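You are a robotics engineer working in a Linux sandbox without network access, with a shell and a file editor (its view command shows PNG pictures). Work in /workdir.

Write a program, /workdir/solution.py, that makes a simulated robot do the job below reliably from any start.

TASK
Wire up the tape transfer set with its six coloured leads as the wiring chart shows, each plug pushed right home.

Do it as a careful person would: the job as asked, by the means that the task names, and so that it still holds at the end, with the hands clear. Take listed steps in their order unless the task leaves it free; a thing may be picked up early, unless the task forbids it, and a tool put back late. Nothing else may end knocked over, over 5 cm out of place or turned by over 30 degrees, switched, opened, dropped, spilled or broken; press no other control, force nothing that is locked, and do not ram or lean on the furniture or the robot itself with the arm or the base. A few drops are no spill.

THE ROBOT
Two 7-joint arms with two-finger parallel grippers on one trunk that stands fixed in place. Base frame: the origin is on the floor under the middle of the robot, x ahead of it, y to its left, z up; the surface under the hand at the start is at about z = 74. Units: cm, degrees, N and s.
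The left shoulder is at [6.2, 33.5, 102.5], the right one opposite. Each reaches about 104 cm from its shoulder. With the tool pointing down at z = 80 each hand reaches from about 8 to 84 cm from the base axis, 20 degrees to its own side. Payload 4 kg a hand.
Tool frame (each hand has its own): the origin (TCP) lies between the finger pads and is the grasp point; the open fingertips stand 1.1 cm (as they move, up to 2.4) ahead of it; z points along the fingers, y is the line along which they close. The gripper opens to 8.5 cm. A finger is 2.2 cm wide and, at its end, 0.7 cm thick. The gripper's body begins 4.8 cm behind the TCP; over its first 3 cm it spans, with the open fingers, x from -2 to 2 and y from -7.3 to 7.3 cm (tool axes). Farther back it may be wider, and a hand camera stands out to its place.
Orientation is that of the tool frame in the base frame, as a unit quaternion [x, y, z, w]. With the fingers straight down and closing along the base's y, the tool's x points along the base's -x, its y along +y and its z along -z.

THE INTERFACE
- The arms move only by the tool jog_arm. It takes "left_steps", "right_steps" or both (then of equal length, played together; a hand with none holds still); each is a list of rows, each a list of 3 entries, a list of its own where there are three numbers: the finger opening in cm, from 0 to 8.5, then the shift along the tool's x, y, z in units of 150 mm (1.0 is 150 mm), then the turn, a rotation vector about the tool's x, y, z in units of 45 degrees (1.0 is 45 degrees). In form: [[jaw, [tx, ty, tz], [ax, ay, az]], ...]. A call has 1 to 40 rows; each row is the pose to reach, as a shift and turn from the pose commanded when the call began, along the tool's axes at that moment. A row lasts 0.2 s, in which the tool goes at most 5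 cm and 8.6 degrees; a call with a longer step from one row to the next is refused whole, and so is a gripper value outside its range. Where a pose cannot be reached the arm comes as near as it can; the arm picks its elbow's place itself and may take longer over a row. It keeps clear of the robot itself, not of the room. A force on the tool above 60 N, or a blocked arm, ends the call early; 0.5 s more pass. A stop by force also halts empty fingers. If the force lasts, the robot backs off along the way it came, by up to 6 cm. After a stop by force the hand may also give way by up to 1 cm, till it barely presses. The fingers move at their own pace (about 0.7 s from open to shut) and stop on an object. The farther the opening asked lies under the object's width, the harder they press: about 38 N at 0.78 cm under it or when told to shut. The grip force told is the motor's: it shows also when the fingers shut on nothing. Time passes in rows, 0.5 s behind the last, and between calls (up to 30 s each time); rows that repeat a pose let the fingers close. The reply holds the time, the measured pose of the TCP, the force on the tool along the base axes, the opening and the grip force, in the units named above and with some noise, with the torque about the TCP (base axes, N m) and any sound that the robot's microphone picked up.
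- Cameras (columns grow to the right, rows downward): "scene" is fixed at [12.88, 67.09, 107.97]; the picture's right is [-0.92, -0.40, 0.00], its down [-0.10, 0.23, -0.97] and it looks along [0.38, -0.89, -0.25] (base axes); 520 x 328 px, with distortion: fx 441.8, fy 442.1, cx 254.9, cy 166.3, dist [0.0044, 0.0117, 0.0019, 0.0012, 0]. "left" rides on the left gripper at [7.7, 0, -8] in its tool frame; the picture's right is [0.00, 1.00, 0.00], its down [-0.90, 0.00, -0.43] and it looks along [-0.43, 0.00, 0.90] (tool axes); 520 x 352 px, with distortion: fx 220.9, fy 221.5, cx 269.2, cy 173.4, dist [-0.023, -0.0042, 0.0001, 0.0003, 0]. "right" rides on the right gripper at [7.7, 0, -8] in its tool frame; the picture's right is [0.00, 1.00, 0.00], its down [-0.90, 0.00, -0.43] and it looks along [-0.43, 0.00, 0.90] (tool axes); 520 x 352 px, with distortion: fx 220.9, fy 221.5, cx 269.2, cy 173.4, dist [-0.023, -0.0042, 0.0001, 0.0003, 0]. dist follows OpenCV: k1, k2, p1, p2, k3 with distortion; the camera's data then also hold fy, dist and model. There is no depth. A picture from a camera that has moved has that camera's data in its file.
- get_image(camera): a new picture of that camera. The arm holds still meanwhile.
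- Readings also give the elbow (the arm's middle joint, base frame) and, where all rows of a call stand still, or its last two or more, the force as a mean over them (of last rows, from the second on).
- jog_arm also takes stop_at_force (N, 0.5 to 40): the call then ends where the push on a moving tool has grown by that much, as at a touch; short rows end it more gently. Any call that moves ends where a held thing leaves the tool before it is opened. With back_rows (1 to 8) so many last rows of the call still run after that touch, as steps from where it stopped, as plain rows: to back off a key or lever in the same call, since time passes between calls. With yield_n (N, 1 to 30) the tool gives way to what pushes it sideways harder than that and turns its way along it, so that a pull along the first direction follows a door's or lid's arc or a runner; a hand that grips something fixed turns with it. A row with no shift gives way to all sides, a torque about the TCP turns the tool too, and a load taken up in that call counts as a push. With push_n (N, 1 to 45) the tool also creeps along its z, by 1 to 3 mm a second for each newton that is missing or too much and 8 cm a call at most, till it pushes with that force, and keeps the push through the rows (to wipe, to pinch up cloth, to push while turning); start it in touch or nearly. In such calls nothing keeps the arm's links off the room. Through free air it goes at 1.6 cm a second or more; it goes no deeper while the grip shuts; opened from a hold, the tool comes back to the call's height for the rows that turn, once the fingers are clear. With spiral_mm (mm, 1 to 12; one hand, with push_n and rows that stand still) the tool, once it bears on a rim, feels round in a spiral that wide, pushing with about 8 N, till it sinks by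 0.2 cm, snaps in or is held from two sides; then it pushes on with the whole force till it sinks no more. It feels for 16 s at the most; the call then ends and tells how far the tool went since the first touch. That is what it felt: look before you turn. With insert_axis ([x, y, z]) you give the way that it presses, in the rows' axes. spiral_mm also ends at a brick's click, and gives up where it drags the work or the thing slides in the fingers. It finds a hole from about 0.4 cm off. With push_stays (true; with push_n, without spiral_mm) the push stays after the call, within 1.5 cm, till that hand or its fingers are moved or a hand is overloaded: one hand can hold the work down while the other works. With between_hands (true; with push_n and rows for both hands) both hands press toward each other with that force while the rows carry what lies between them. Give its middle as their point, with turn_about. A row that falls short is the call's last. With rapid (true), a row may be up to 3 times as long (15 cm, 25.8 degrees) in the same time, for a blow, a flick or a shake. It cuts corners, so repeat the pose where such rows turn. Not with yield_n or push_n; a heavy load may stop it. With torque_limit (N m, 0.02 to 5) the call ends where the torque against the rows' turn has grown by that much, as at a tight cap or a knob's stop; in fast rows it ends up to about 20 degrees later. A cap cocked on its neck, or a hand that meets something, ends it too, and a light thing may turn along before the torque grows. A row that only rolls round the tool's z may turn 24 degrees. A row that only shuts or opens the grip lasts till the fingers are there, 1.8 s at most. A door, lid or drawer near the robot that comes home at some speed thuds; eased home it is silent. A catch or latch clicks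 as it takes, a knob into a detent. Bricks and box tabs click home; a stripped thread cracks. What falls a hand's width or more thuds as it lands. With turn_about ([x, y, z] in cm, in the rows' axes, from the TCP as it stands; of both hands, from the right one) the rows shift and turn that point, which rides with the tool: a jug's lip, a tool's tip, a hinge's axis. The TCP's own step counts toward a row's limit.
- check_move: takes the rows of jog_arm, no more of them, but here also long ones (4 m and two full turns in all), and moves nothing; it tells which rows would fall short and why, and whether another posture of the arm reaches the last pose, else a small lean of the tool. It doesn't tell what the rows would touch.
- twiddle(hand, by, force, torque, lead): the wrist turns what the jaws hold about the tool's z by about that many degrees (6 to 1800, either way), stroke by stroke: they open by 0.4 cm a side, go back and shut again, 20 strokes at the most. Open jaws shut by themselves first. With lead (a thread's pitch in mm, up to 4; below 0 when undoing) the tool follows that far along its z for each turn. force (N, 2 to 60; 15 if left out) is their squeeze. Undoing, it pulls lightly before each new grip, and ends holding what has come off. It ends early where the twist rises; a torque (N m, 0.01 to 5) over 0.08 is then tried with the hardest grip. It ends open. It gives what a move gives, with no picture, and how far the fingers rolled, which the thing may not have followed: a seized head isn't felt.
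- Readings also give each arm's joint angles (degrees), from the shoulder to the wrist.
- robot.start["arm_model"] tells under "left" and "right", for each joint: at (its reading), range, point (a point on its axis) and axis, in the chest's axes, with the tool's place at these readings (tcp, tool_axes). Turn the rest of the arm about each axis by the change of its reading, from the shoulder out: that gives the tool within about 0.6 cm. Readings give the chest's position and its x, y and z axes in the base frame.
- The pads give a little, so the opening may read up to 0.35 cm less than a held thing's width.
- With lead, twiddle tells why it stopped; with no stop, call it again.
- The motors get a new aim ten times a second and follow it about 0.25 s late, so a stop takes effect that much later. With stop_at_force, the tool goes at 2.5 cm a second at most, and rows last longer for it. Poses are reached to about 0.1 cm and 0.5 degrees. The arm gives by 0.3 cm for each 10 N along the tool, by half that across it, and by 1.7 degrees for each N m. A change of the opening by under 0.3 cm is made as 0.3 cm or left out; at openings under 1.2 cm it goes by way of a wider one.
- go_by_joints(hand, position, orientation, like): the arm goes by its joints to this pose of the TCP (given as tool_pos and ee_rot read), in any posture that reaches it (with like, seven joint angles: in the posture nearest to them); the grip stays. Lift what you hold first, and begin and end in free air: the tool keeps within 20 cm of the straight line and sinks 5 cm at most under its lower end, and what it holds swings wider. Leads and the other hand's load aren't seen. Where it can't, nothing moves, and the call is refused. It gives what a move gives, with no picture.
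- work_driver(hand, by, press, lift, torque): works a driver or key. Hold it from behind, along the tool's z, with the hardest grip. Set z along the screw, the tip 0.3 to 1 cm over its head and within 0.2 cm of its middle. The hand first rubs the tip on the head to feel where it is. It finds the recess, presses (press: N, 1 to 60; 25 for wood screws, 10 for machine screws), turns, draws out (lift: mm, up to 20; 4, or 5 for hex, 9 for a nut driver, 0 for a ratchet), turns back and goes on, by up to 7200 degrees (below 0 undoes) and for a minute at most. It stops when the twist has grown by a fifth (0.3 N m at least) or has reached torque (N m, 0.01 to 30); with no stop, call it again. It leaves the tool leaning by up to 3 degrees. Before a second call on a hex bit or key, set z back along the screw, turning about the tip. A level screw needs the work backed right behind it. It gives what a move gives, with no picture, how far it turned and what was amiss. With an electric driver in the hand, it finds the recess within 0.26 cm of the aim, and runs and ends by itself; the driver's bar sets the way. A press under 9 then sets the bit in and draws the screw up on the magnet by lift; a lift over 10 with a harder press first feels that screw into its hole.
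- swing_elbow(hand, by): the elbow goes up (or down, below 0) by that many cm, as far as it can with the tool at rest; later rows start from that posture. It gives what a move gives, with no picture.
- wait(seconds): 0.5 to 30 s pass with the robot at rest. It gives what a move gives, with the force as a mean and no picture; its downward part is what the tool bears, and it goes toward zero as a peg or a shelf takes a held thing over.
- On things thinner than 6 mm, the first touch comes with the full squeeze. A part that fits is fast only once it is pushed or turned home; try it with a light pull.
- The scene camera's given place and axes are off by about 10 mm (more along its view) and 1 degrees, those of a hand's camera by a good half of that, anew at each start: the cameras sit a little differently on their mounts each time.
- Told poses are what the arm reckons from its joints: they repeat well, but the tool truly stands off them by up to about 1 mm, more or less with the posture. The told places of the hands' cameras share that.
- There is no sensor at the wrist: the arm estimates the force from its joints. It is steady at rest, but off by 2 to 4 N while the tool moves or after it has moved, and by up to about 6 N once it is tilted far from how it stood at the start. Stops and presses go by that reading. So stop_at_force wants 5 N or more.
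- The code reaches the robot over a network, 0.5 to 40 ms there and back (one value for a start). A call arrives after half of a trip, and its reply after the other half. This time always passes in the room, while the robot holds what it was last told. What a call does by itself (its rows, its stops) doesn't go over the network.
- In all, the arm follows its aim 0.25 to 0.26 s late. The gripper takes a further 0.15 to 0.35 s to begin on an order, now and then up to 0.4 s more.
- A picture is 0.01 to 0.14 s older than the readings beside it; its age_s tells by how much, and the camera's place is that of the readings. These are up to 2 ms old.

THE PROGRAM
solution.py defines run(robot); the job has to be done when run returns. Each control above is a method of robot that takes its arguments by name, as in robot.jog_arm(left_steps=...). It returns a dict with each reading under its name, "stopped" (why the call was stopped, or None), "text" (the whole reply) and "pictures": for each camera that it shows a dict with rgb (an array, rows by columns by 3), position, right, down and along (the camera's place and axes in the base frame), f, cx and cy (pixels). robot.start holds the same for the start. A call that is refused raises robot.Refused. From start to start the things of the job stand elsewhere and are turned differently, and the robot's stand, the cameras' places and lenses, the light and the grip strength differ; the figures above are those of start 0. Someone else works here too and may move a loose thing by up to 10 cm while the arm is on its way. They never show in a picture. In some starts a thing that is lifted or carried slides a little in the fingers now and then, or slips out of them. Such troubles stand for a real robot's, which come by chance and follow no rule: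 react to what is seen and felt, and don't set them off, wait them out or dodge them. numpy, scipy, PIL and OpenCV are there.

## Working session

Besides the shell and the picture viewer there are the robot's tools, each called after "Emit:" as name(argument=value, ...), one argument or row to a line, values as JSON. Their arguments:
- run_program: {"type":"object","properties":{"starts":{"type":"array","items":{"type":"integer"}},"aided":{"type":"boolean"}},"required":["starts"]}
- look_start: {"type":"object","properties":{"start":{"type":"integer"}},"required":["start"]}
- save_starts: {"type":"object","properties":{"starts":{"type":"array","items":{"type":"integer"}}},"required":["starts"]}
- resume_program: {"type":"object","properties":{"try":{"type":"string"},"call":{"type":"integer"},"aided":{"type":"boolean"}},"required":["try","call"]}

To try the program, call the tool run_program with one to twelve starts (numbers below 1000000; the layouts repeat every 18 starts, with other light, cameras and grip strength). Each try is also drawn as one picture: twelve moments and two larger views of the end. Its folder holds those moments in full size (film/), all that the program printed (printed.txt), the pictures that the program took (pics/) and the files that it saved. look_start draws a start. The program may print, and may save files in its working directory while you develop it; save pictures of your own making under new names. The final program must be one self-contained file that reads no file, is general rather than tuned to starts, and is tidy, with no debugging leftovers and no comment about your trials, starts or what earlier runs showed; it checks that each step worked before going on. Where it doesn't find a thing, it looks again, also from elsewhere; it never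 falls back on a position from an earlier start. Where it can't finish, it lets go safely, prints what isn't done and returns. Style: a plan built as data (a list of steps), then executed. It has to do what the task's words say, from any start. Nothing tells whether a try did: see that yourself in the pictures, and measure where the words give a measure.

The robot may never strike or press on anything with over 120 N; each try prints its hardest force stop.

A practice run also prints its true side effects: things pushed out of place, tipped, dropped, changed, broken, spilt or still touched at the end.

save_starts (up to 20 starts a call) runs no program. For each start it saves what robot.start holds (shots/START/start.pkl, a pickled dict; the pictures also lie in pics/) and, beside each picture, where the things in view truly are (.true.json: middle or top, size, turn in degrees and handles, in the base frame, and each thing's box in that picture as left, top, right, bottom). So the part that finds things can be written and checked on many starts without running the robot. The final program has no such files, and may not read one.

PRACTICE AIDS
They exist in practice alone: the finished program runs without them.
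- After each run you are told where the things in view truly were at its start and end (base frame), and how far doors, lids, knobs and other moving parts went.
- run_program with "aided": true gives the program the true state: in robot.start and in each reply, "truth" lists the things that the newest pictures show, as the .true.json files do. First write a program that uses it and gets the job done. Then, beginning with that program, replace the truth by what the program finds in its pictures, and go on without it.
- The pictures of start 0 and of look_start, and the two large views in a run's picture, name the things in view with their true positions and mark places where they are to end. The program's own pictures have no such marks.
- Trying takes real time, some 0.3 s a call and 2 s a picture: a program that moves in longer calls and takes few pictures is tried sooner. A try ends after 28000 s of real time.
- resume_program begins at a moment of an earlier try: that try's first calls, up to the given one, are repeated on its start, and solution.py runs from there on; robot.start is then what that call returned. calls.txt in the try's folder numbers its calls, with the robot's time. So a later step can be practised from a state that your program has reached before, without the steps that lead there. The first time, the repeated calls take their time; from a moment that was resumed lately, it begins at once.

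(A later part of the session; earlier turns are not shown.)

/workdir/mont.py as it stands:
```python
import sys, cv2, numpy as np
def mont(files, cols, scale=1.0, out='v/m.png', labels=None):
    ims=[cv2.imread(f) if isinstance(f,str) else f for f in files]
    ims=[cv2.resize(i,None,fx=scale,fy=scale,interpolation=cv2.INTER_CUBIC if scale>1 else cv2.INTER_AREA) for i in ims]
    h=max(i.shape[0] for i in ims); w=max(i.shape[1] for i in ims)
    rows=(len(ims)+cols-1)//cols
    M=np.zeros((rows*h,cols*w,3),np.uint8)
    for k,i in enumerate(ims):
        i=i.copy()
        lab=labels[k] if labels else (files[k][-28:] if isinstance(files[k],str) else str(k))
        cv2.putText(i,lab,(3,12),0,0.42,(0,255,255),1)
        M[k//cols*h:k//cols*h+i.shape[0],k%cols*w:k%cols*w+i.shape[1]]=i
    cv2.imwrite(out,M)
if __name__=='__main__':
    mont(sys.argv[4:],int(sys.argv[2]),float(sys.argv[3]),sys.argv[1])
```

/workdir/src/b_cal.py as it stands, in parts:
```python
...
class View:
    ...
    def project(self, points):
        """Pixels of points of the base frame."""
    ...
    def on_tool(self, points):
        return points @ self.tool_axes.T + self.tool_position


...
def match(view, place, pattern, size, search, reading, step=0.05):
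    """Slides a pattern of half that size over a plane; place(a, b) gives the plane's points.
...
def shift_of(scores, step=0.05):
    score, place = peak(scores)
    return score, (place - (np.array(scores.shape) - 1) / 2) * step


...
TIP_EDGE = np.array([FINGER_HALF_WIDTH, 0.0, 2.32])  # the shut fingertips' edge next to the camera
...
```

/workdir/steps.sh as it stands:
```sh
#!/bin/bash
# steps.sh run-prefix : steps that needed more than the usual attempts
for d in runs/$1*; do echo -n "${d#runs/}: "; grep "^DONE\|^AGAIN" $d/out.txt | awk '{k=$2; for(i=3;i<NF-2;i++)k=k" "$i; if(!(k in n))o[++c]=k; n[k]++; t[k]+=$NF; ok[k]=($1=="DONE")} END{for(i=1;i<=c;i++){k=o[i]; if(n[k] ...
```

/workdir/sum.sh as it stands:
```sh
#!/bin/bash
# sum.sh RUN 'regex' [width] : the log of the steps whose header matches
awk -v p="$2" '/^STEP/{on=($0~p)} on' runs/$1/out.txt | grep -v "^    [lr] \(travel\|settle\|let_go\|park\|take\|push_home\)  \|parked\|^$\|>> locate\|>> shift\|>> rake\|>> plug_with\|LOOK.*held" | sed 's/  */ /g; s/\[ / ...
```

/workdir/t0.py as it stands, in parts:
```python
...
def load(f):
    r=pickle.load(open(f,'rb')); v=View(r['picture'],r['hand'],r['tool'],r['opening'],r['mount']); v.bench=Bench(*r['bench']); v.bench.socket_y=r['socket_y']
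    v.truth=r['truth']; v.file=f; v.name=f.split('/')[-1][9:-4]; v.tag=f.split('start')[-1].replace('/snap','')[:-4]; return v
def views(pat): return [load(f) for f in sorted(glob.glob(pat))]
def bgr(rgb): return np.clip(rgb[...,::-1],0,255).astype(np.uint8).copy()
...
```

Emit:
run_program(
  starts=[18,19,23,30,34,33,25,26,27,31,32,35],
  aided=true,
)

```text
start 18: the program ran to its end; ended at 898 s after 588 calls; force stops 0; side effects: none; picture: runs/016_start18/film.png
truly, at the start (base frame, cm): yellow lead middle [42.8, -9.7, 74.4]; yellow plug middle [39.1, 14.1, 74.6], turned 8.0 degrees; yellow plug middle [46.4, -33.6, 74.6], turned -171.0 degrees; white lead middle [21.2, -18.5, 74.3]; white plug middle [20.3, 5.7, 74.6], turned 2.0 degrees; white plug middle [21.9, -42.6, 74.6], turned -178.0 degrees; red lead middle [30.6, -13.1, 74.3]; red plug middle [26.9, 10.8, 74.6], turned 9.0 degrees; red plug middle [34.0, -37.0, 74.6], turned -171.0 degrees; grey lead middle [42.6, -19.6, 74.3]; grey plug middle [44.4, 4.5, 74.5], turned -4.0 degrees; grey plug middle [40.9, -43.6, 74.5], turned 176.0 degrees; green lead middle [31.0, -32.4, 74.2]; green plug middle [27.2, -8.4, 74.5], turned 15.0 degrees; green plug middle [33.4, -56.7, 74.5], turned -175.0 degrees; blue lead middle [36.8, -20.3, 74.2]
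truly, at the end (base frame, cm): yellow lead middle [38.2, -0.5, 76.2]; yellow plug middle [50.1, 8.1, 78.0], turned -91.0 degrees; yellow plug middle [50.1, -4.5, 78.0], turned -89.0 degrees; white lead middle [37.7, -0.4, 76.0]; white plug middle [50.1, 4.7, 78.0], turned -91.0 degrees; white plug middle [50.0, -7.9, 77.9], turned -89.0 degrees; red lead middle [37.6, -5.4, 76.0]; red plug middle [50.1, 1.3, 78.0], turned -90.0 degrees; red plug middle [50.2, -11.3, 78.0], turned -90.0 degrees; grey lead middle [38.6, -25.6, 75.7]; grey plug middle [50.1, -15.5, 78.0], turned -90.0 degrees; grey plug middle [50.1, -32.5, 78.0], turned -90.0 degrees; green lead middle [38.2, -27.9, 75.9]; green plug middle [50.4, -19.5, 78.0], turned -90.0 degrees; green plug middle [50.4, -37.5, 78.0], turned -90.0 degrees; blue lead middle [38.9, -35.1, 75.9]

start 19: the program ran to its end; ended at 996 s after 656 calls; force stops 0; side effects: none; picture: runs/016_start19/film.png
truly, at the start (base frame, cm): yellow lead middle [38.2, 6.3, 74.3]; yellow plug middle [36.0, 30.4, 74.6], turned 5.0 degrees; yellow plug middle [40.3, -17.8, 74.6], turned -175.0 degrees; white lead middle [26.6, -3.8, 74.4]; white plug middle [24.5, 20.0, 74.6], turned 2.0 degrees; white plug middle [35.5, -25.3, 74.6], turned -139.0 degrees; red lead middle [36.5, -4.6, 74.3]; red plug middle [34.4, 19.5, 74.6], turned 4.0 degrees; red plug middle [38.1, -28.6, 74.6], turned -176.0 degrees; grey lead middle [46.2, -17.4, 74.3]; grey plug middle [46.6, 6.7, 74.5], turned -1.0 degrees; grey plug middle [45.8, -41.5, 74.5], turned 179.0 degrees; green lead middle [26.4, -18.2, 74.2]; green plug middle [27.0, 6.1, 74.5], turned -1.0 degrees; green plug middle [25.8, -42.6, 74.5],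 turned 179.0 degrees; blue lead middle [34.8, -13.6, 74.3]
truly, at the end (base frame, cm): yellow lead middle [38.1, 10.5, 75.7]; yellow plug middle [50.0, 18.1, 78.0], turned -91.0 degrees; yellow plug middle [50.1, 5.5, 78.0], turned -89.0 degrees; white lead middle [37.7, 9.0, 76.0]; white plug middle [50.1, 14.7, 78.0], turned -89.0 degrees; white plug middle [50.1, 2.1, 78.0], turned -90.0 degrees; red lead middle [38.6, 2.1, 75.6]; red plug middle [50.1, 11.3, 78.0], turned -90.0 degrees; red plug middle [50.1, -1.3, 78.0], turned -89.0 degrees; grey lead middle [38.5, -15.4, 75.7]; grey plug middle [50.1, -5.5, 78.0], turned -90.0 degrees; grey plug middle [50.1, -22.5, 78.0], turned -90.0 degrees; green lead middle [38.1, -18.3, 76.0]; green plug middle [50.2, -9.5, 78.0], turned -90.0 degrees; green plug middle [50.4, -27.5, 78.0], turned -90.0 degrees; blue lead middle [38.9, -25.4, 75.7]

start 23: the program ran to its end; ended at 1719 s after 1069 calls; force stops 0; side effects: none; picture: runs/016_start23/film.png
truly, at the start (base frame, cm): yellow lead middle [43.2, -14.3, 74.6]; yellow plug middle [45.5, 9.6, 74.6], turned -2.0 degrees; yellow plug middle [41.1, -38.3, 74.6], turned -175.0 degrees; white lead middle [26.3, -14.5, 74.3]; white plug middle [21.1, 9.0, 74.6], turned 12.0 degrees; white plug middle [31.4, -38.1, 74.6], turned -168.0 degrees; red lead middle [33.7, -7.6, 74.3]; red plug middle [35.6, 16.5, 74.6], turned -5.0 degrees; red plug middle [31.7, -31.6, 74.6], turned 175.0 degrees; grey lead middle [43.5, -21.5, 74.3]; grey plug middle [43.2, 2.6, 74.5], turned 0.0 degrees; grey plug middle [45.9, -45.2, 74.6], turned -163.0 degrees; green lead middle [32.1, -28.1, 74.2]; green plug middle [25.6, -4.6, 74.5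], turned 16.0 degrees; green plug middle [38.6, -51.5, 74.5], turned -165.0 degrees; blue lead middle [41.1, -28.7, 74.3]
truly, at the end (base frame, cm): yellow lead middle [37.7, -8.4, 75.2]; yellow plug middle [50.1, 8.1, 78.0], turned -90.0 degrees; yellow plug middle [36.1, -31.6, 74.6], turned -170.0 degrees; white lead middle [34.0, -9.6, 75.5]; white plug middle [50.1, 4.7, 78.0], turned -90.0 degrees; white plug middle [29.3, -31.8, 74.6], turned -172.0 degrees; red lead middle [34.0, -9.2, 75.2]; red plug middle [50.1, 1.3, 78.0], turned -90.0 degrees; red plug middle [31.9, -30.5, 74.7], turned -180.0 degrees; grey lead middle [37.4, -21.3, 74.3]; grey plug middle [36.3, 2.1, 74.5], turned -9.0 degrees; grey plug middle [45.1, -43.8, 74.6], turned -156.0 degrees; green lead middle [34.5, -42.6, 74.2]; green plug middle [29.8, -18.8, 74.5], turned 14.0 degrees; blue lead middle [38.0, -28.1, 74.3]; blue plug middle [32.6, -4.8, 74.4], turned 3.0 degrees
not done: pull_aside grey
not done: pull_aside blue
CRASH ^^^^^^^^^^^^^^^^^^^^^^^^^^^^
  File "solution.py", line 1247, in g
    t = max(x.reply['time_s'] for x in job.arms.values()); assert t < CAP, 'cap'; log('\nSTEP', s.action.__name__, *a, 'n=%d' % n, 't', t)
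                                                                  ^^^^^^^
AssertionError: cap

start 30: the program ran to its end; ended at 1204 s after 790 calls; force stops 0; side effects: none; picture: runs/016_start30/film.png
truly, at the start (base frame, cm): yellow lead middle [47.8, 11.4, 74.3]; yellow plug middle [46.7, 35.5, 74.6], turned 2.0 degrees; yellow plug middle [48.6, -12.7, 74.6], turned -178.0 degrees; white lead middle [31.8, 7.0, 74.5]; white plug middle [35.9, 30.3, 74.6], turned -6.0 degrees; white plug middle [19.3, -11.9, 74.7], turned 119.0 degrees; red lead middle [28.3, 13.6, 74.3]; red plug middle [31.6, 37.6, 74.6], turned -8.0 degrees; red plug middle [24.8, -10.3, 74.6], turned 172.0 degrees; grey lead middle [44.0, 3.8, 74.4]; grey plug middle [49.0, 27.4, 74.6], turned -15.0 degrees; grey plug middle [39.1, -19.7, 74.6], turned 167.0 degrees; green lead middle [29.5, -8.9, 74.2]; green plug middle [29.4, 15.3, 74.5], turned -3.0 degrees; green plug middle [32.2, -33.1, 74.5], turned -175.0 degrees; blue lead middle [39.6, -9.6, 74.2]
truly, at the end (base frame, cm): yellow lead middle [37.6, 21.7, 75.9]; yellow plug middle [50.1, 28.1, 78.0], turned -90.0 degrees; yellow plug middle [50.1, 15.5, 77.9], turned -90.0 degrees; white lead middle [37.8, 17.4, 75.9]; white plug middle [50.0, 24.7, 78.0], turned -91.0 degrees; white plug middle [50.1, 12.1, 78.0], turned -89.0 degrees; red lead middle [37.7, 15.3, 75.9]; red plug middle [50.1, 21.3, 78.0], turned -90.0 degrees; red plug middle [50.1, 8.7, 78.0], turned -90.0 degrees; grey lead middle [39.1, -6.9, 75.9]; grey plug middle [50.1, 4.5, 78.0], turned -89.0 degrees; grey plug middle [50.1, -12.5, 78.0], turned -90.0 degrees; green lead middle [38.2, -7.6, 75.8]; green plug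 middle [50.3, 0.5, 78.0], turned -90.0 degrees; green plug middle [50.3, -17.5, 78.0], turned -90.0 degrees; blue lead middle [38.9, -15.1, 75.8]

start 34: the program ran to its end; ended at 1246 s after 821 calls; force stops 0; side effects: none; picture: runs/016_start34/film.png
truly, at the start (base frame, cm): yellow lead middle [43.8, 11.9, 74.3]; yellow plug middle [41.4, 35.9, 74.6], turned 2.0 degrees; yellow plug middle [44.9, -12.1, 74.6], turned -180.0 degrees; white lead middle [40.7, 3.1, 74.3]; white plug middle [43.1, 27.0, 74.7], turned -3.0 degrees; white plug middle [37.0, -20.8, 74.6], turned 173.0 degrees; red lead middle [41.3, 14.3, 74.3]; red plug middle [46.2, 37.8, 74.6], turned -5.0 degrees; red plug middle [36.4, -9.2, 74.6], turned 168.0 degrees; grey lead middle [49.0, 5.1, 74.3]; grey plug middle [46.9, 29.0, 74.6], turned 11.0 degrees; grey plug middle [49.0, -19.0, 74.5], turned 179.0 degrees; green lead middle [32.6, -10.0, 74.2]; green plug middle [31.6, 14.3, 74.5], turned 2.0 degrees; green plug middle [33.7, -34.3, 74.5], turned -178.0 degrees; blue lead middle [47.1, 12.9, 74.3]
truly, at the end (base frame, cm): yellow lead middle [43.2, 18.8, 76.1]; yellow plug middle [55.1, 28.1, 78.0], turned -91.0 degrees; yellow plug middle [55.1, 15.5, 78.0], turned -90.0 degrees; white lead middle [43.3, 17.1, 75.4]; white plug middle [55.0, 24.7, 78.0], turned -91.0 degrees; white plug middle [55.1, 12.1, 77.9], turned -89.0 degrees; red lead middle [43.1, 16.8, 75.8]; red plug middle [55.0, 21.4, 78.0], turned -91.0 degrees; red plug middle [55.1, 8.7, 78.0], turned -89.0 degrees; grey lead middle [43.3, -4.4, 75.7]; grey plug middle [55.1, 4.5, 78.0], turned -90.0 degrees; grey plug middle [55.1, -12.5, 78.0], turned -90.0 degrees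; green lead middle [43.2, -7.9, 75.8]; green plug middle [55.3, 0.5, 78.0], turned -90.0 degrees; green plug middle [55.4, -17.5, 78.0], turned -90.0 degrees; blue lead middle [45.2, -18.0, 76.7]

start 33: the program ran to its end; ended at 1713 s after 1070 calls; force stops 1, the hardest at 94 N; side effects: none; picture: runs/016_start33/film.png
truly, at the start (base frame, cm): yellow lead middle [43.1, 11.0, 74.3]; yellow plug middle [42.3, 34.8, 74.6], turned -11.0 degrees; yellow plug middle [45.3, -12.6, 74.6], turned 173.0 degrees; white lead middle [34.2, -6.9, 74.3]; white plug middle [28.1, 16.5, 74.6], turned 14.0 degrees; white plug middle [40.1, -30.3, 74.6], turned -166.0 degrees; red lead middle [43.9, 11.2, 74.4]; red plug middle [49.6, 34.6, 74.6], turned -13.0 degrees; red plug middle [38.6, -12.3, 74.6], turned 169.0 degrees; grey lead middle [52.0, -12.1, 74.3]; grey plug middle [52.9, 11.9, 74.8], turned -6.0 degrees; grey plug middle [52.7, -36.2, 74.5], turned -180.0 degrees; green lead middle [28.8, 3.7, 74.2]; green plug middle [25.7, 27.8, 74.5], turned 7.0 degrees; green plug middle [32.0, -20.4, 74.5], turned -173.0 degrees; blue lead middle [53.2, 2.9, 74.2]
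truly, at the end (base frame, cm): yellow lead middle [42.9, 15.2, 76.1]; yellow plug middle [55.0, 23.1, 77.9], turned -90.0 degrees; yellow plug middle [55.1, 10.5, 78.0], turned -90.0 degrees; white lead middle [42.7, 12.9, 75.7]; white plug middle [55.0, 19.7, 77.9], turned -90.0 degrees; white plug middle [55.1, 7.1, 78.0], turned -89.0 degrees; red lead middle [42.8, 8.8, 75.8]; red plug middle [55.1, 16.3, 78.0], turned -90.0 degrees; red plug middle [55.1, 3.7, 78.0], turned -90.0 degrees; grey lead middle [43.2, -10.1, 75.7]; grey plug middle [55.1, -0.5, 78.0], turned -90.0 degrees; grey plug middle [55.1, -17.5, 78.0], turned -89.0 degrees; green lead middle [45.2, -9.6, 76.6]; green plug middle [55.3, -4.5, 78.0], turned -90.0 degrees; green plug middle [55.3, -22.5, 78.0], turned -91.0 degrees; blue lead middle [48.7, -6.9, 75.9]
not done: pull_aside blue
CRASH ^^^^^^^^^^^^^^^^^^^^^^^^^^^^
  File "solution.py", line 1247, in g
    t = max(x.reply['time_s'] for x in job.arms.values()); assert t < CAP, 'cap'; log('\nSTEP', s.action.__name__, *a, 'n=%d' % n, 't', t)
                                                                  ^^^^^^^
AssertionError: cap

start 25: the program ran to its end; ended at 945 s after 628 calls; force stops 0; side effects: none; picture: runs/016_start25/film.png
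truly, at the start (base frame, cm): yellow lead middle [45.8, -1.6, 74.3]; yellow plug middle [53.0, 21.3, 74.6], turned -27.0 degrees; yellow plug middle [41.7, -25.3, 74.6], turned 170.0 degrees; white lead middle [34.7, 9.1, 74.3]; white plug middle [38.0, 33.0, 74.6], turned -8.0 degrees; white plug middle [31.2, -14.8, 74.6], turned 172.0 degrees; red lead middle [49.5, 5.0, 74.3]; red plug middle [46.9, 28.9, 74.6], turned 6.0 degrees; red plug middle [49.9, -19.1, 74.6], turned -177.0 degrees; grey lead middle [54.4, -11.1, 74.3]; grey plug middle [54.4, 13.0, 74.5], turned 0.0 degrees; grey plug middle [54.4, -35.2, 74.5], turned 180.0 degrees; green lead middle [39.0, -4.3, 74.2]; green plug middle [44.3, 19.5, 74.5], turned -13.0 degrees; green plug middle [33.8, -28.0, 74.5], turned 167.0 degrees; blue lead middle [47.2, -9.3, 74.4]
truly, at the end (base frame, cm): yellow lead middle [48.7, 13.7, 76.0]; yellow plug middle [60.1, 23.1, 78.0], turned -91.0 degrees; yellow plug middle [60.0, 10.5, 78.0], turned -90.0 degrees; white lead middle [47.6, 14.1, 75.9]; white plug middle [60.0, 19.7, 78.0], turned -91.0 degrees; white plug middle [60.1, 7.1, 78.0], turned -90.0 degrees; red lead middle [47.9, 8.4, 76.0]; red plug middle [60.1, 16.3, 78.0], turned -90.0 degrees; red plug middle [60.1, 3.7, 78.0], turned -90.0 degrees; grey lead middle [48.4, -10.2, 75.7]; grey plug middle [60.1, -0.5, 78.0], turned -90.0 degrees; grey plug middle [60.1, -17.5, 78.0], turned -90.0 degrees; green lead middle [48.1, -12.9, 76.0]; green plug middle [60.3, -4.5, 78.0], turned -90.0 degrees; green plug middle [60.3, -22.5, 78.0], turned -90.0 degrees; blue lead middle [48.9, -20.4, 75.9]

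start 26: the program ran to its end; ended at 892 s after 586 calls; force stops 0; side effects: none; picture: runs/016_start26/film.png
truly, at the start (base frame, cm): yellow lead middle [46.0, -4.0, 74.3]; yellow plug middle [48.1, 20.0, 74.6], turned -9.0 degrees; yellow plug middle [45.0, -28.1, 74.6], turned 176.0 degrees; white lead middle [32.2, -11.7, 74.4]; white plug middle [26.7, 11.8, 74.6], turned 9.0 degrees; white plug middle [38.8, -34.8, 74.6], turned -165.0 degrees; red lead middle [44.1, -11.4, 74.3]; red plug middle [43.8, 12.8, 74.6], turned 1.0 degrees; red plug middle [44.3, -35.5, 74.6], turned -179.0 degrees; grey lead middle [48.1, -10.3, 74.3]; grey plug middle [49.8, 13.8, 74.5], turned -9.0 degrees; grey plug middle [47.5, -34.4, 74.5], turned 179.0 degrees; green lead middle [34.0, -22.5, 74.2]; green plug middle [33.8, 1.8, 74.5], turned 1.0 degrees; green plug middle [34.7, -46.8, 74.5], turned -178.0 degrees; blue lead middle [41.1, -21.3, 74.2]
truly, at the end (base frame, cm): yellow lead middle [43.1, 5.4, 75.9]; yellow plug middle [55.1, 13.1, 78.0], turned -90.0 degrees; yellow plug middle [55.1, 0.5, 78.0], turned -90.0 degrees; white lead middle [42.6, 4.2, 76.0]; white plug middle [55.0, 9.7, 78.0], turned -91.0 degrees; white plug middle [55.1, -2.9, 78.0], turned -90.0 degrees; red lead middle [42.7, -1.1, 75.9]; red plug middle [55.1, 6.3, 78.0], turned -90.0 degrees; red plug middle [55.1, -6.3, 78.0], turned -89.0 degrees; grey lead middle [43.6, -20.5, 75.7]; grey plug middle [55.1, -10.5, 78.0], turned -90.0 degrees; grey plug middle [55.1, -27.5, 78.0], turned -90.0 degrees; green lead middle [43.3, -23.4, 75.7]; green plug middle [55.3, -14.5, 78.0], turned -90.0 degrees; green plug middle [55.4, -32.5, 78.0],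 turned -90.0 degrees; blue lead middle [43.9, -30.1, 75.9]

start 27: the program ran to its end; ended at 1541 s after 936 calls; force stops 0; side effects: none; picture: runs/016_start27/film.png
truly, at the start (base frame, cm): yellow lead middle [52.2, -8.4, 74.3]; yellow plug middle [50.7, 15.7, 74.6], turned 4.0 degrees; yellow plug middle [53.8, -32.5, 74.6], turned -175.0 degrees; white lead middle [41.1, -13.7, 74.3]; white plug middle [38.3, 10.3, 74.6], turned 8.0 degrees; white plug middle [44.7, -37.6, 74.6], turned -165.0 degrees; red lead middle [44.7, -7.0, 74.3]; red plug middle [41.1, 16.9, 74.6], turned 9.0 degrees; red plug middle [48.2, -30.9, 74.6], turned -171.0 degrees; grey lead middle [61.3, -16.8, 74.3]; grey plug middle [60.6, 7.3, 74.5], turned 2.0 degrees; grey plug middle [62.0, -40.9, 74.5], turned -178.0 degrees; green lead middle [43.9, -21.5, 74.2]; green plug middle [40.5, 2.7, 74.5], turned 9.0 degrees; green plug middle [46.6, -45.7, 74.5], turned -175.0 degrees; blue lead middle [53.5, -21.2, 74.2]
truly, at the end (base frame, cm): yellow lead middle [53.1, -0.6, 75.9]; yellow plug middle [65.0, 8.1, 78.0], turned -90.0 degrees; yellow plug middle [65.1, -4.5, 78.0], turned -90.0 degrees; white lead middle [52.6, -1.2, 76.1]; white plug middle [65.1, 4.7, 78.0], turned -90.0 degrees; white plug middle [65.1, -7.9, 78.0], turned -90.0 degrees; red lead middle [52.9, -3.7, 75.9]; red plug middle [65.1, 1.4, 78.0], turned -91.0 degrees; red plug middle [65.1, -11.3, 78.0], turned -90.0 degrees; grey lead middle [53.3, -25.6, 76.0]; grey plug middle [65.1, -15.5, 78.0], turned -90.0 degrees; grey plug middle [65.1, -32.5, 78.0], turned -90.0 degrees; green lead middle [53.3, -27.5, 75.9]; green plug middle [65.3, -19.5, 78.0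], turned -90.0 degrees; green plug middle [65.2, -37.5, 78.0], turned -90.0 degrees; blue lead middle [50.7, -35.1, 75.1]
not done: plug_in blue left

start 31: the program ran to its end; ended at 905 s after 604 calls; force stops 0; side effects: none; picture: runs/016_start31/film.png
truly, at the start (base frame, cm): yellow lead middle [47.4, -0.7, 74.3]; yellow plug middle [47.2, 23.4, 74.6], turned 1.0 degrees; yellow plug middle [50.8, -24.3, 74.6], turned -158.0 degrees; white lead middle [33.1, -3.7, 74.3]; white plug middle [35.2, -27.8, 74.6], turned -175.0 degrees; red lead middle [38.4, -3.1, 74.3]; red plug middle [38.3, 21.0, 74.6], turned 0.0 degrees; red plug middle [38.4, -27.3, 74.6], turned -180.0 degrees; grey lead middle [48.6, -9.2, 74.3]; grey plug middle [49.8, 14.5, 74.5], turned -7.0 degrees; grey plug middle [46.7, -32.9, 74.5], turned 170.0 degrees; green lead middle [32.9, -18.0, 74.2]; green plug middle [31.5, 6.3, 74.5], turned 3.0 degrees; green plug middle [34.3, -42.3, 74.5], turned -177.0 degrees; blue lead middle [50.7, -19.0, 74.4]; blue plug middle [46.2, 4.5, 74.7], turned 15.0 degrees
truly, at the end (base frame, cm): yellow lead middle [43.8, 8.2, 75.8]; yellow plug middle [55.1, 18.1, 78.0], turned -90.0 degrees; yellow plug middle [55.1, 5.5, 78.0], turned -90.0 degrees; white lead middle [42.7, 8.1, 76.0]; white plug middle [55.1, 14.7, 78.0], turned -91.0 degrees; white plug middle [55.1, 2.1, 78.0], turned -90.0 degrees; red lead middle [42.7, 5.9, 75.7]; red plug middle [55.1, 11.3, 78.0], turned -90.0 degrees; red plug middle [55.1, -1.3, 78.0], turned -90.0 degrees; grey lead middle [44.3, -17.4, 76.0]; grey plug middle [55.1, -5.5, 78.0], turned -90.0 degrees; grey plug middle [55.1, -22.5, 78.0], turned -90.0 degrees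; green lead middle [43.2, -17.4, 75.9]; green plug middle [55.2, -9.5, 78.0], turned -90.0 degrees; green plug middle [55.4, -27.5, 78.0], turned -90.0 degrees; blue lead middle [44.3, -24.6, 75.8]

start 32: the program ran to its end; ended at 919 s after 606 calls; force stops 0; side effects: none; picture: runs/016_start32/film.png
truly, at the start (base frame, cm): yellow lead middle [57.1, 10.4, 74.3]; yellow plug middle [58.1, 34.5, 74.6], turned -3.0 degrees; yellow plug middle [55.9, -13.7, 74.6], turned 177.0 degrees; white lead middle [41.9, 10.5, 74.3]; white plug middle [43.5, 34.6, 74.6], turned -4.0 degrees; white plug middle [40.0, -13.6, 74.6], turned 176.0 degrees; red lead middle [49.0, 13.2, 74.3]; red plug middle [50.4, 37.2, 74.6], turned 1.0 degrees; red plug middle [47.7, -10.9, 74.6], turned 177.0 degrees; grey lead middle [61.7, 2.0, 74.3]; grey plug middle [60.1, 26.1, 74.5], turned 4.0 degrees; grey plug middle [63.3, -22.0, 74.5], turned -176.0 degrees; green lead middle [53.0, 2.9, 74.3]; green plug middle [48.9, 26.6, 74.5], turned 4.0 degrees; green plug middle [53.9, -21.0, 74.5], turned 172.0 degrees; blue lead middle [52.9, -3.9, 74.3]
truly, at the end (base frame, cm): yellow lead middle [53.2, 19.7, 75.9]; yellow plug middle [65.1, 28.1, 78.0], turned -90.0 degrees; yellow plug middle [65.1, 15.5, 78.0], turned -89.0 degrees; white lead middle [52.6, 18.9, 76.0]; white plug middle [65.1, 24.7, 78.0], turned -90.0 degrees; white plug middle [65.1, 12.1, 77.9], turned -89.0 degrees; red lead middle [52.7, 13.8, 75.9]; red plug middle [65.1, 21.3, 78.0], turned -90.0 degrees; red plug middle [65.1, 8.7, 78.0], turned -90.0 degrees; grey lead middle [53.6, -5.3, 75.8]; grey plug middle [65.1, 4.5, 78.0], turned -90.0 degrees; grey plug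 middle [65.1, -12.5, 78.0], turned -90.0 degrees; green lead middle [53.3, -9.1, 75.7]; green plug middle [65.3, 0.5, 78.0], turned -90.0 degrees; green plug middle [65.3, -17.5, 78.0], turned -90.0 degrees; blue lead middle [53.8, -15.3, 76.0]

start 35: the program ran to its end; ended at 1214 s after 737 calls; force stops 0; side effects: none; picture: runs/016_start35/film.png
truly, at the start (base frame, cm): yellow lead middle [45.1, -10.6, 74.3]; yellow plug middle [42.7, 13.4, 74.6], turned 5.0 degrees; yellow plug middle [48.7, -34.5, 74.6], turned -167.0 degrees; white lead middle [27.8, -19.8, 74.3]; white plug middle [29.1, 4.4, 74.6], turned -3.0 degrees; white plug middle [26.4, -43.9, 74.6], turned 177.0 degrees; red lead middle [35.7, -3.9, 74.3]; red plug middle [32.9, 20.0, 74.6], turned 2.0 degrees; red plug middle [38.4, -27.9, 74.6], turned -173.0 degrees; grey lead middle [51.6, -18.7, 74.3]; grey plug middle [49.8, 5.3, 74.5], turned 4.0 degrees; grey plug middle [53.3, -42.8, 74.5], turned -176.0 degrees; green lead middle [34.5, -13.2, 74.3]; green plug middle [37.8, 10.8, 74.5], turned -18.0 degrees; green plug middle [34.1, -37.5, 74.5], turned 180.0 degrees; blue lead middle [44.8, -30.1, 74.2]
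truly, at the end (base frame, cm): yellow lead middle [42.9, -0.1, 76.0]; yellow plug middle [55.0, 8.1, 78.0], turned -90.0 degrees; yellow plug middle [55.1, -4.5, 78.0], turned -89.0 degrees; white lead middle [42.6, -0.7, 76.1]; white plug middle [55.1, 4.7, 78.0], turned -91.0 degrees; white plug middle [55.1, -7.9, 78.0], turned -89.0 degrees; red lead middle [42.6, -5.4, 75.9]; red plug middle [55.1, 1.3, 78.0], turned -90.0 degrees; red plug middle [55.2, -11.3, 78.0], turned -90.0 degrees; grey lead middle [43.6, -25.6, 75.7]; grey plug middle [55.1, -15.5, 78.0], turned -90.0 degrees; grey plug middle [55.1, -32.5, 78.0], turned -90.0 degrees; green lead middle [43.4, -28.4, 75.7]; green plug middle [55.2, -19.5, 78.0], turned -90.0 degrees; green plug middle [55.4, -37.5, 78.0], turned -90.0 degrees; blue lead middle [43.8, -35.6, 75.8]
```

```bash
cd /workdir && ./steps.sh 016 | cut -c1-420; grep -c FAIL runs/016*/out.txt | tr '\n' ' '; grep -H "60 N\|force" runs/016_start33/out.txt | grep -v "grown" | cut -c1-330 | head -5; grep "^real" runs/016*/out.txt | cut -c10-30 | tr '\n' ' '
```

```text
016_start18: PA green x3 60s; yellowR x3 81s; redR x2 50s; DO grey x2 39s; 
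016_start19: whiteR x3 73s; DO grey x3 45s; greyL x3 76s; greenR x4 124s; blueR x3 80s; 
016_start23: NOT PA grey x10 665s; NOT PA blue x10 469s; PA green x5 74s; NOT yellowR x4 61s; NOT whiteR x4 130s; NOT redR x3 79s; 
016_start25: yellowR x5 141s; redR x3 78s; blueL x3 73s; greenL x2 47s; 
016_start26: yellowR x3 81s; redR x3 81s; greyL x3 70s; 
016_start27: PA grey x4 78s; yellowR x3 80s; whiteR x2 50s; NOT blueL x10 413s; greenL x3 121s; greyL x4 178s; greyR x4 111s; 
016_start30: DO yellow x3 44s; redL x3 70s; yellowR x7 176s; whiteR x3 118s; redR x2 113s; greyR x3 115s; 
016_start31: yellowL x3 71s; yellowR x3 85s; whiteR x3 76s; greyR x2 96s; 
016_start32: PA grey x4 72s; yellowR x3 92s; redR x3 76s; greyL x3 74s; 
016_start33: PA grey x4 80s; NOT PA blue x10 202s; DO red x2 41s; yellowR x3 79s; DO blue x4 49s; greyL x6 200s; greenR x3 192s; NOT blueR x6 336s; 
016_start34: whiteL x2 44s; yellowR x8 211s; whiteR x3 78s; redR x2 46s; blueL x2 90s; blueR x5 173s; 
016_start35: PA grey x7 138s; yellowR x3 83s; redR x4 108s; blueL x3 115s; greyL x4 151s; 
runs/016_start18/out.txt:0 runs/016_start19/out.txt:0 runs/016_start23/out.txt:0 runs/016_start25/out.txt:0 runs/016_start26/out.txt:0 runs/016_start27/out.txt:65 runs/016_start30/out.txt:1 runs/016_start31/out.txt:0 runs/016_start32/out.txt:0 runs/016_start33/out.txt:14 runs/016_start34/out.txt:1 runs/016_start35/out.txt:3 runs/016_start33/out.txt:    r rake FAIL [ -2.13 -31.93  76.54 -90.     0.    20.  ] e [-0.12  0.07  0.68 -0.06 -0.34  0.36] F [-0.6 -0.   3. ] w 0.0 q [ 34  43   2 107  35  16  24] stopped in row 7 (right hand): the force on the tool changed by as much as was asked; the commanded pose now lies on the row's line, as far along as
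runs/016_start33/out.txt:    r rake FAIL [ -2.11 -31.92  76.54 -90.     0.    20.  ] e [-0.11  0.12  0.78  0.19  0.12  0.28] F [-1.4  0.3  1.2] w 0.0 q [ 27  43  -8 106  53  21   9] stopped in row 6 (right hand): the force on the tool changed by as much as was asked; the commanded pose now lies on the row's line, as far along as
runs/016_start33/out.txt:    r rake FAIL [ -2.15 -31.93  76.54 -90.     0.    20.  ] e [-0.13 -0.02  0.55 -0.15 -0.36  0.7 ] F [ 0.6 -0.2  0.6] w 0.0 q [ 14  47 -29 106  74  32  -6] stopped in row 8 (right hand): the force on the tool changed by as much as was asked; the commanded pose now lies on the row's line, as far along as
runs/016_start33/out.txt:    r rake FAIL [ -2.13 -31.93  76.54 -90.     0.    20.  ] e [-0.11  0.06  0.79  0.09  0.01 -0.13] F [-2.2  1.   1.9] w 0.0 q [  4  53 -46 105  81  45  -8] stopped in row 7 (right hand): the force on the tool changed by as much as was asked; the commanded pose now lies on the row's line, as far along as
runs/016_start33/out.txt:    r rake FAIL [ -2.17 -31.95  76.54 -90.     0.    20.  ] e [-0.01  0.    0.97  0.09  0.01  0.03] F [-1.4  1.5  1. ] w 0.0 q [ -2  61 -60 105  89  58 -10] stopped in row 6 (right hand): the force on the tool changed by as much as was asked; the commanded pose now lies on the row's line, as far along as
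start18/out.txt:real  start19/out.txt:real  start23/out.txt:real  start25/out.txt:real  start26/out.txt:real  start27/out.txt:real  start30/out.txt:real  start31/out.txt:real  start32/out.txt:real  start33/out.txt:real  start34/out.txt:real  start35/out.txt:real  
```

```bash
cd /workdir && ./sum.sh 016_start23 'pull_aside grey' 150 | head -70
```

```text
STEP pull_aside grey n=0 t 90.9
L14  loose_plugs [., grey, right] -> [Plug(grey, [-5.79 -51.83], -79.63, 0.30)]
L15  loose_plugs [., grey, right] -> [Plug(grey, [-5.65 -53.77], -80.68, 0.27)]
L16  loose_plugs [., grey, right] -> []
L17  loose_plugs [., grey, right] -> [Plug(grey, [-5.08 -53.78], -78.07, 0.34)]
L18  loose_plugs [., grey, right] -> [Plug(grey, [-5.55 -54.32], -79.33, 0.30)]
L19  loose_plugs [., grey, right] -> [Plug(grey, [-4.98 -51.14], -75.95, 0.57)]
L20  loose_plugs [., grey, right] -> [Plug(grey, [-5.45 -53.7 ], -79.59, 0.26)]
L21  loose_plugs [., grey, None] -> [Plug(grey, [-8.49 -2.74], 87.44, 0.53)]
L22  loose_plugs [., grey, None] -> [Plug(grey, [-1.41 -21.51], -92.40, 0.42), Plug(grey, [-7.41 -6.92], 92.64, 0.36)]
L23  loose_plugs [., grey, None] -> [Plug(grey, [-10.2 -85.24], -161.25, 0.24)]
L24  loose_plugs [., grey, None] -> [Plug(grey, [-32.1 -45.98], -85.60, 0.80), Plug(grey, [-32.65 -41.77], 98.73, 0.58), Plug(grey, [-33.09 -36.83], -
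L25  loose_plugs [., grey, None] -> []
L26  loose_plugs [., grey, None] -> []
L27  loose_plugs [., grey, None] -> [Plug(grey, [-5.97 -52.88], 97.91, 0.42)]
L28  loose_plugs [., grey, None] -> [Plug(grey, [-5.44 -55.12], -79.89, 0.31)]
 < locate [grey, right] -> Plug(grey, [-7.41 -6.92], 92.64, 0.36)
 hindrance [Plug(grey, [-7.41 -6.92], 92.64, 0.36)] -> more
 carrying_grip [Plug(grey, [-7.41 -6.92], 92.64, 0.36), right, 0.45] -> Grip(right, [-7.4 -7.22 76.85 -267.36 0. 0. ], 3.00, 2.00)
 cord_grip [Plug(grey, [-7.41 -6.92], 92.64, 0.36), 0] -> None
 < shift [Plug(grey, [-7.41 -6.92], 92.64, 0.36), [-12. -76.], 0] -> None
AGAIN pull_aside grey 0 took 45
STEP pull_aside grey n=1 t 181.7
L40  loose_plugs [., grey, right] -> []
L41  loose_plugs [., grey, right] -> [Plug(grey, [-31.91 -26.63], -86.42, 0.81), Plug(grey, [-32.04 -15.18], -78.25, 0.40)]
L42  loose_plugs [., grey, right] -> []
L43  loose_plugs [., grey, right] -> []
L44  loose_plugs [., grey, right] -> []
L45  loose_plugs [., grey, right] -> []
L46  loose_plugs [., grey, None] -> [Plug(grey, [-8.31 -5.04], 91.62, 0.52)]
L47  loose_plugs [., grey, None] -> [Plug(grey, [-7.39 -7.24], 93.19, 0.38)]
L48  loose_plugs [., grey, None] -> [Plug(grey, [-32.11 -46.38], -86.64, 0.80), Plug(grey, [-32.5 -42.62], 97.60, 0.53), Plug(grey, [-1.89 -46.58], -8
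L49  loose_plugs [., grey, None] -> []
L50  loose_plugs [., grey, None] -> []
L51  loose_plugs [., grey, None] -> [Plug(grey, [-31.81 -4.25], -86.87, 0.80), Plug(grey, [-4.68 -7.83], -99.49, 0.77), Plug(grey, [-32.33 0.12], -88.
L52  loose_plugs [., grey, None] -> []
L53  loose_plugs [., grey, None] -> [Plug(grey, [-6.94 -6.97], 93.93, 0.32)]
 < locate [grey, right] -> Plug(grey, [-7.39 -7.24], 93.19, 0.38)
 hindrance [Plug(grey, [-7.39 -7.24], 93.19, 0.38)] -> more
 carrying_grip [Plug(grey, [-7.39 -7.24], 93.19, 0.38), right, 0.45] -> Grip(right, [-7.37 -7.54 76.85 -266.81 0. 0. ], 3.00, 2.00)
 cord_grip [Plug(grey, [-7.39 -7.24], 93.19, 0.38), 0] -> None
 plugging_grip [Plug(grey, [-13. -76.], 183.19, 0.38), right] -> None
 plugging_grip [Plug(grey, [-13. -75.], 183.19, 0.38), right] -> None
 plugging_grip [Plug(grey, [-14. -75.], 183.19, 0.38), right] -> None
 plugging_grip [Plug(grey, [-14. -76.], 183.19, 0.38), right] -> None
 plugging_grip [Plug(grey, [-13. -74.], 183.19, 0.38), right] -> None
 plugging_grip [Plug(grey, [-12. -75.], 183.19, 0.38), right] -> None
 plugging_grip [Plug(grey, [-14. -74.], 183.19, 0.38), right] -> None
 plugging_grip [Plug(grey, [-12. -76.], 183.19, 0.38), right] -> None
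 plugging_grip [Plug(grey, [-12. -74.], 183.19, 0.38), right] -> None
 plugging_grip [Plug(grey, [-13. -76.], 168.19, 0.38), right] -> None
 plugging_grip [Plug(grey, [-15. -75.], 183.19, 0.38), right] -> None
 plugging_grip [Plug(grey, [-13. -73.], 183.19, 0.38), right] -> None
 plugging_grip [Plug(grey, [-14. -73.], 183.19, 0.38), right] -> None
 plugging_grip [Plug(grey, [-13. -77.], 183.19, 0.38), right] -> None
 plugging_grip [Plug(grey, [-15. -74.], 183.19, 0.38), right] -> None
 plugging_grip [Plug(grey, [-15. -76.], 183.19, 0.38), right] -> None
 plugging_grip [Plug(grey, [-14. -77.], 183.19, 0.38), right] -> None
 plugging_grip [Plug(grey, [-12. -73.], 183.19, 0.38), right] -> None
 plugging_grip [Plug(grey, [-15. -73.], 183.19, 0.38), right] -> None
 plugging_grip [Plug(grey, [-13. -75.], 168.19, 0.38), right] -> None
 plugging_grip [Plug(grey, [-14. -72.], 183.19, 0.38), right] -> None
 plugging_grip [Plug(grey, [-13. -72.], 183.19, 0.38), right] -> None
 plugging_grip [Plug(grey, [-11. -75.], 183.19, 0.38), right] -> None
 plugging_grip [Plug(grey, [-12. -77.], 183.19, 0.38), right] -> None
 plugging_grip [Plug(grey, [-11. -74.], 183.19, 0.38), right] -> None
 plugging_grip [Plug(grey, [-15. -72.], 183.19, 0.38), right] -> None
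 plugging_grip [Plug(grey, [-16. -74.], 183.19, 0.38), right] -> None
 plugging_grip [Plug(grey, [-14. -75.], 168.19, 0.38), right] -> None
 plugging_grip [Plug(grey, [-16. -75.], 183.19, 0.38), right] -> None
```

```bash
cd /workdir && sed -i 's/|LOOK.\*held"/|LOOK.*held\\|plugging_grip.*None"/' sum.sh && for r in runs/016*; do echo -n "${r#*start}: "; grep "adjust\|find_fingertip\|find_row" $r/out.txt | sed 's/.*-> //' | tr '\n' ' ' | cut -c1-200; echo; done; python - <<'E'
from t0 import *
for d in sorted(glob.glob('runs/016*')):
    V=[load(f) for f in sorted(glob.glob(d+'/snap*'))[14:60]]
    out=[d[-2:]]
    for h in('left','right'):
        v=[v for v in V if v.hand==h]
        if v: m=v[0].mount; out+=[h[0],m[:3],np.degrees(m[3:])]
    print(*out,np.r_[V[0].bench.origin[:2],V[0].bench.yaw])
V=views('runs/016_start23/snap_01[4-9]*')
mont([bgr(v.rgb) for v in V],3,1,'v/m.png',[v.tag for v in V])
E
```

```text
18: [5.45, 51.61, 7.82, 0.00] [6.18, 51.16, 8.18, 0.00] [273.95 206.79] [272.89 194.75] 0.04 0.04 0.04 0.09 0.08 0.08 

19: [5.93, 50.02, 17.88, 0.00] [4.69, 51.87, 17.58, 0.00] [269.98 189.6 ] [259.7  216.31] 0.06 0.06 0.06 0.08 0.07 0.07 

23: [5.53, 51.11, 6.86, 0.00] [4.92, 52.25, 8.09, 1.00] [254.92 198.27] [333.67 228.35] 0.37 0.17 0.18 0.30 0.28 0.11 

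25: [6.28, 61.07, 22.20, 0.00] [5.62, 61.28, 22.42, 0.00] [262.06 201.01] [259.07 203.28] 0.06 0.06 0.06 0.11 0.11 0.11 

26: [5.54, 56.36, 12.07, -1.00] [5.69, 57.23, 13.63, 0.00] [255.03 207.66] [271.17 209.93] 0.04 0.04 0.04 0.08 0.08 0.08 

27: [6.19, 66.29, 8.04, 1.00] [6.39, 65.69, 7.91, 0.00] [265.53 211.36] [270.75 197.24] 0.05 0.05 0.05 0.09 0.10 0.10 

30: [5.82, 50.95, 28.13, 0.00] [3.59, 51.33, 27.14, 0.00] [268.03 200.05] [266.78 195.25] 0.04 0.05 0.05 0.10 0.10 0.10 

31: [6.39, 56.12, 17.90, 0.00] [6.31, 56.81, 16.99, 0.00] [269.29 200.49] [256.46 209.18] 0.05 0.04 0.04 0.12 0.12 0.12 

32: [6.45, 65.93, 27.91, 0.00] [5.61, 65.00, 28.29, 1.00] [263.69 197.28] [274.84 198.18] 0.06 0.06 0.07 0.09 0.09 0.09 

33: [5.77, 55.61, 22.85, 0.00] [4.64, 55.28, 23.56, 2.00] [268.99 206.04] [279.   205.96] 0.06 0.06 0.06 0.12 0.13 0.12 

34: [5.93, 56.09, 28.42, 0.00] [3.71, 56.30, 28.50, 1.00] [269.06 194.4 ] [268.66 212.72] 0.10 0.11 0.11 0.15 0.15 0.15 

35: [5.91, 56.43, 8.06, 0.00] [6.12, 56.62, 7.89, 0.00] [269.45 205.29] [267.2  203.31] 0.06 0.06 0.06 0.08 0.08 0.08 

18 l [-0.23 -0.1   0.62] [0.27 0.34 0.45] r [-0.24  0.25 -0.46] [-0.44  0.04  0.09] [51.44  8.07  0.01]
19 l [-0.1   0.7   0.35] [-0.8   0.31 -0.08] r [ 0.54 -0.81  0.31] [-0.3   0.02 -0.  ] [51.37 18.06 -0.01]
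23 l [ 0.87  0.22 -0.04] [-0.32  0.24 -0.32] r [-3.88 -0.33  4.29] [ 1.93 10.13  0.43] [51.57  7.99 -0.03]
25 l [0.5  0.09 0.46] [-0.25  0.2  -0.1 ] r [ 0.45 -0.17  0.34] [-0.55  0.17  0.13] [61.46 23.09  0.01]
26 l [ 0.73 -0.25  1.06] [-0.22  0.42 -0.4 ] r [-0.12 -0.5  -0.39] [-0.13 -0.22 -0.02] [56.45 13.1   0.03]
27 l [ 0.19 -0.63  0.36] [-0.7  -0.43  0.2 ] r [-0.15  0.31  0.31] [-0.5   0.48  0.16] [66.37  8.14  0.12]
30 l [-0.04  0.1   0.75] [-0.15  0.06 -0.07] r [ 0.06  0.51 -0.64] [ 0.21  0.51 -0.02] [51.45 28.12 -0.05]
31 l [-0.04  0.24  0.4 ] [ 0.11  0.01 -0.04] r [ 0.65 -0.5   0.31] [-0.26  0.37 -0.27] [56.4  18.02 -0.01]
32 l [ 0.42  0.29 -0.1 ] [-0.27 -0.31  0.15] r [-0.2   0.26  0.53] [-0.49 -0.45  0.35] [66.42 28.05  0.  ]
33 l [-0.22 -0.23  1.08] [-0.78  0.53  0.13] r [-0.32 -0.02  0.79] [ 0.17 -0.42  0.7 ] [56.34 23.1  -0.  ]
34 l [-0.01  0.23 -0.55] [-0.29 -0.37  0.48] r [ 0.07 -0.07  1.46] [1.06 0.14 0.56] [56.41 28.19  0.04]
35 l [ 0.13 -0.1   0.19] [-0.07 -0.36 -0.64] r [ 0.09 -0.26 -0.48] [-0.53 -0.1   0.26] [56.52  8.09  0.09]
```

View /workdir/v/m.png

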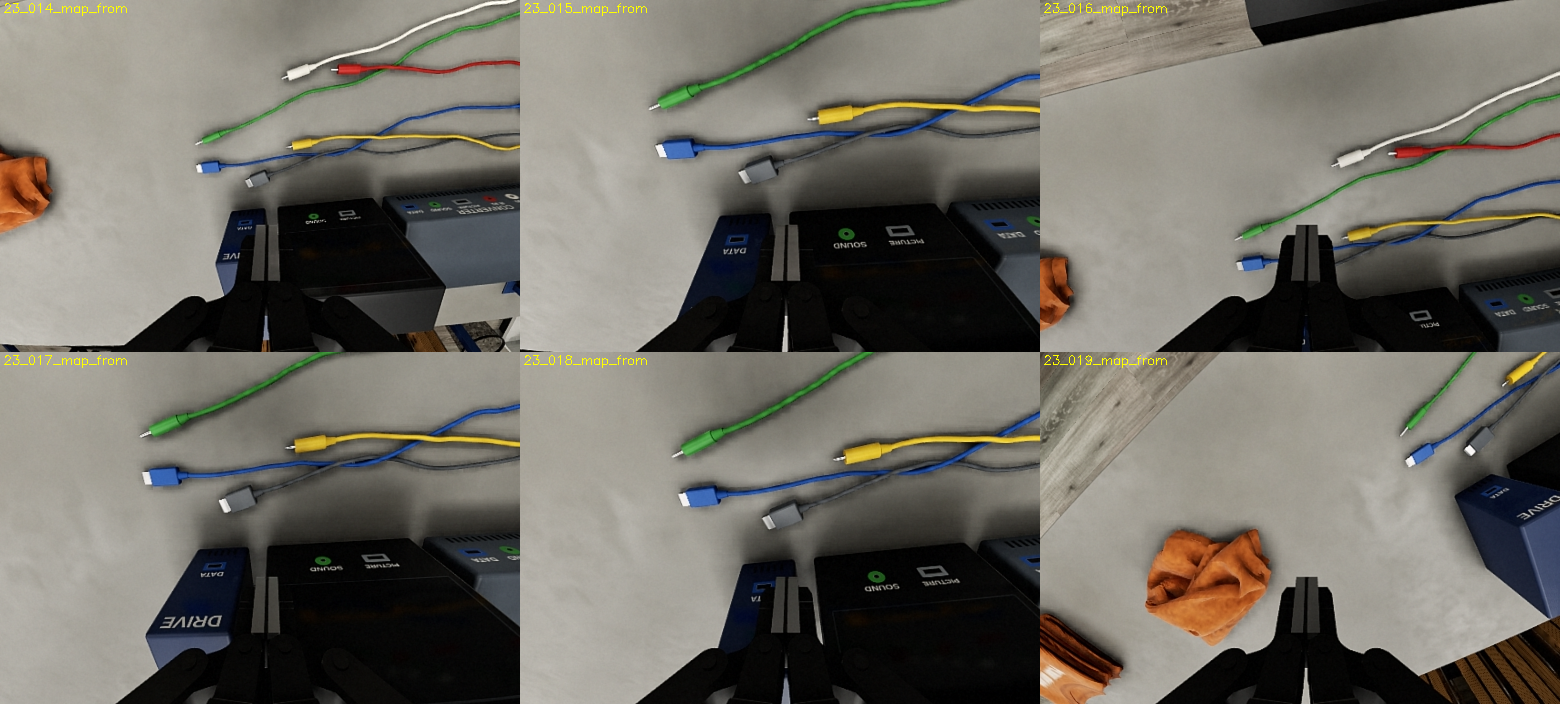

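```bash
cd /workdir && python - <<'E'
from t0 import *
V=views('runs/016*/snap_*fingertip*'); ims=[]
for v in V:
    v.mount[:]=0
    def place(a, b): return v.on_tool(TIP_EDGE + np.stack([0 * a, a, b - 0.6], -1))
    def outline(a, b): return 1.0 - ((abs(a) < 0.55) & (b < 0.6) | (abs(a) < 1.12) & (b < -0.25))
    s=match(v, place, outline, (1.5, 1.2), 3.0, lambda rgb: rgb.max(-1)); b,sh=shift_of(s)
    print(v.tag[:6],round(b,2),sh,end='; ')
    im=bgr(255*(v.rgb/255)**.7); p=v.project(v.on_tool(TIP_EDGE+np.r_[0,sh])); cv2.circle(im,(int(p[0]),int(p[1])),3,(0,0,255),-1)
    ims.append(im[140:310,170:370])
mont(ims,8,1,'v/m.png',[v.tag[:6] for v in V])
E
```

```text
18_002 0.84 [ 0.18 -0.49]; 18_005 0.87 [0.24 0.69]; 19_002 0.81 [0.04 1.54]; 19_005 0.91 [-0.5  -1.45]; 23_002 0.89 [-0.95  0.42]; 23_005 0.76 [ 2.97 -2.31]; 25_002 0.85 [-0.55  0.06]; 25_005 0.91 [-0.49 -0.23]; 26_002 0.83 [-0.84 -0.82]; 26_005 0.76 [ 0.17 -0.73]; 27_002 0.93 [-0.09 -1.13]; 27_005 0.87 [0.07 0.5 ]; 30_002 0.93 [ 0.02 -0.19]; 30_005 0.78 [-0.17  0.82]; 31_002 0.9 [0.05 0.2 ]; 31_005 0.8 [-0.72 -0.83]; 32_002 0.9 [-0.36  0.56]; 32_005 0.8 [0.31 0.23]; 33_002 0.87 [ 0.12 -0.51]; 33_005 0.91 [ 0.44 -0.41]; 34_002 0.82 [0.1  0.36]; 34_005 0.88 [-0.07 -0.94]; 35_002 0.92 [-0.08 -0.4 ]; 35_005 0.92 [-0.05 -0.33]; 
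```

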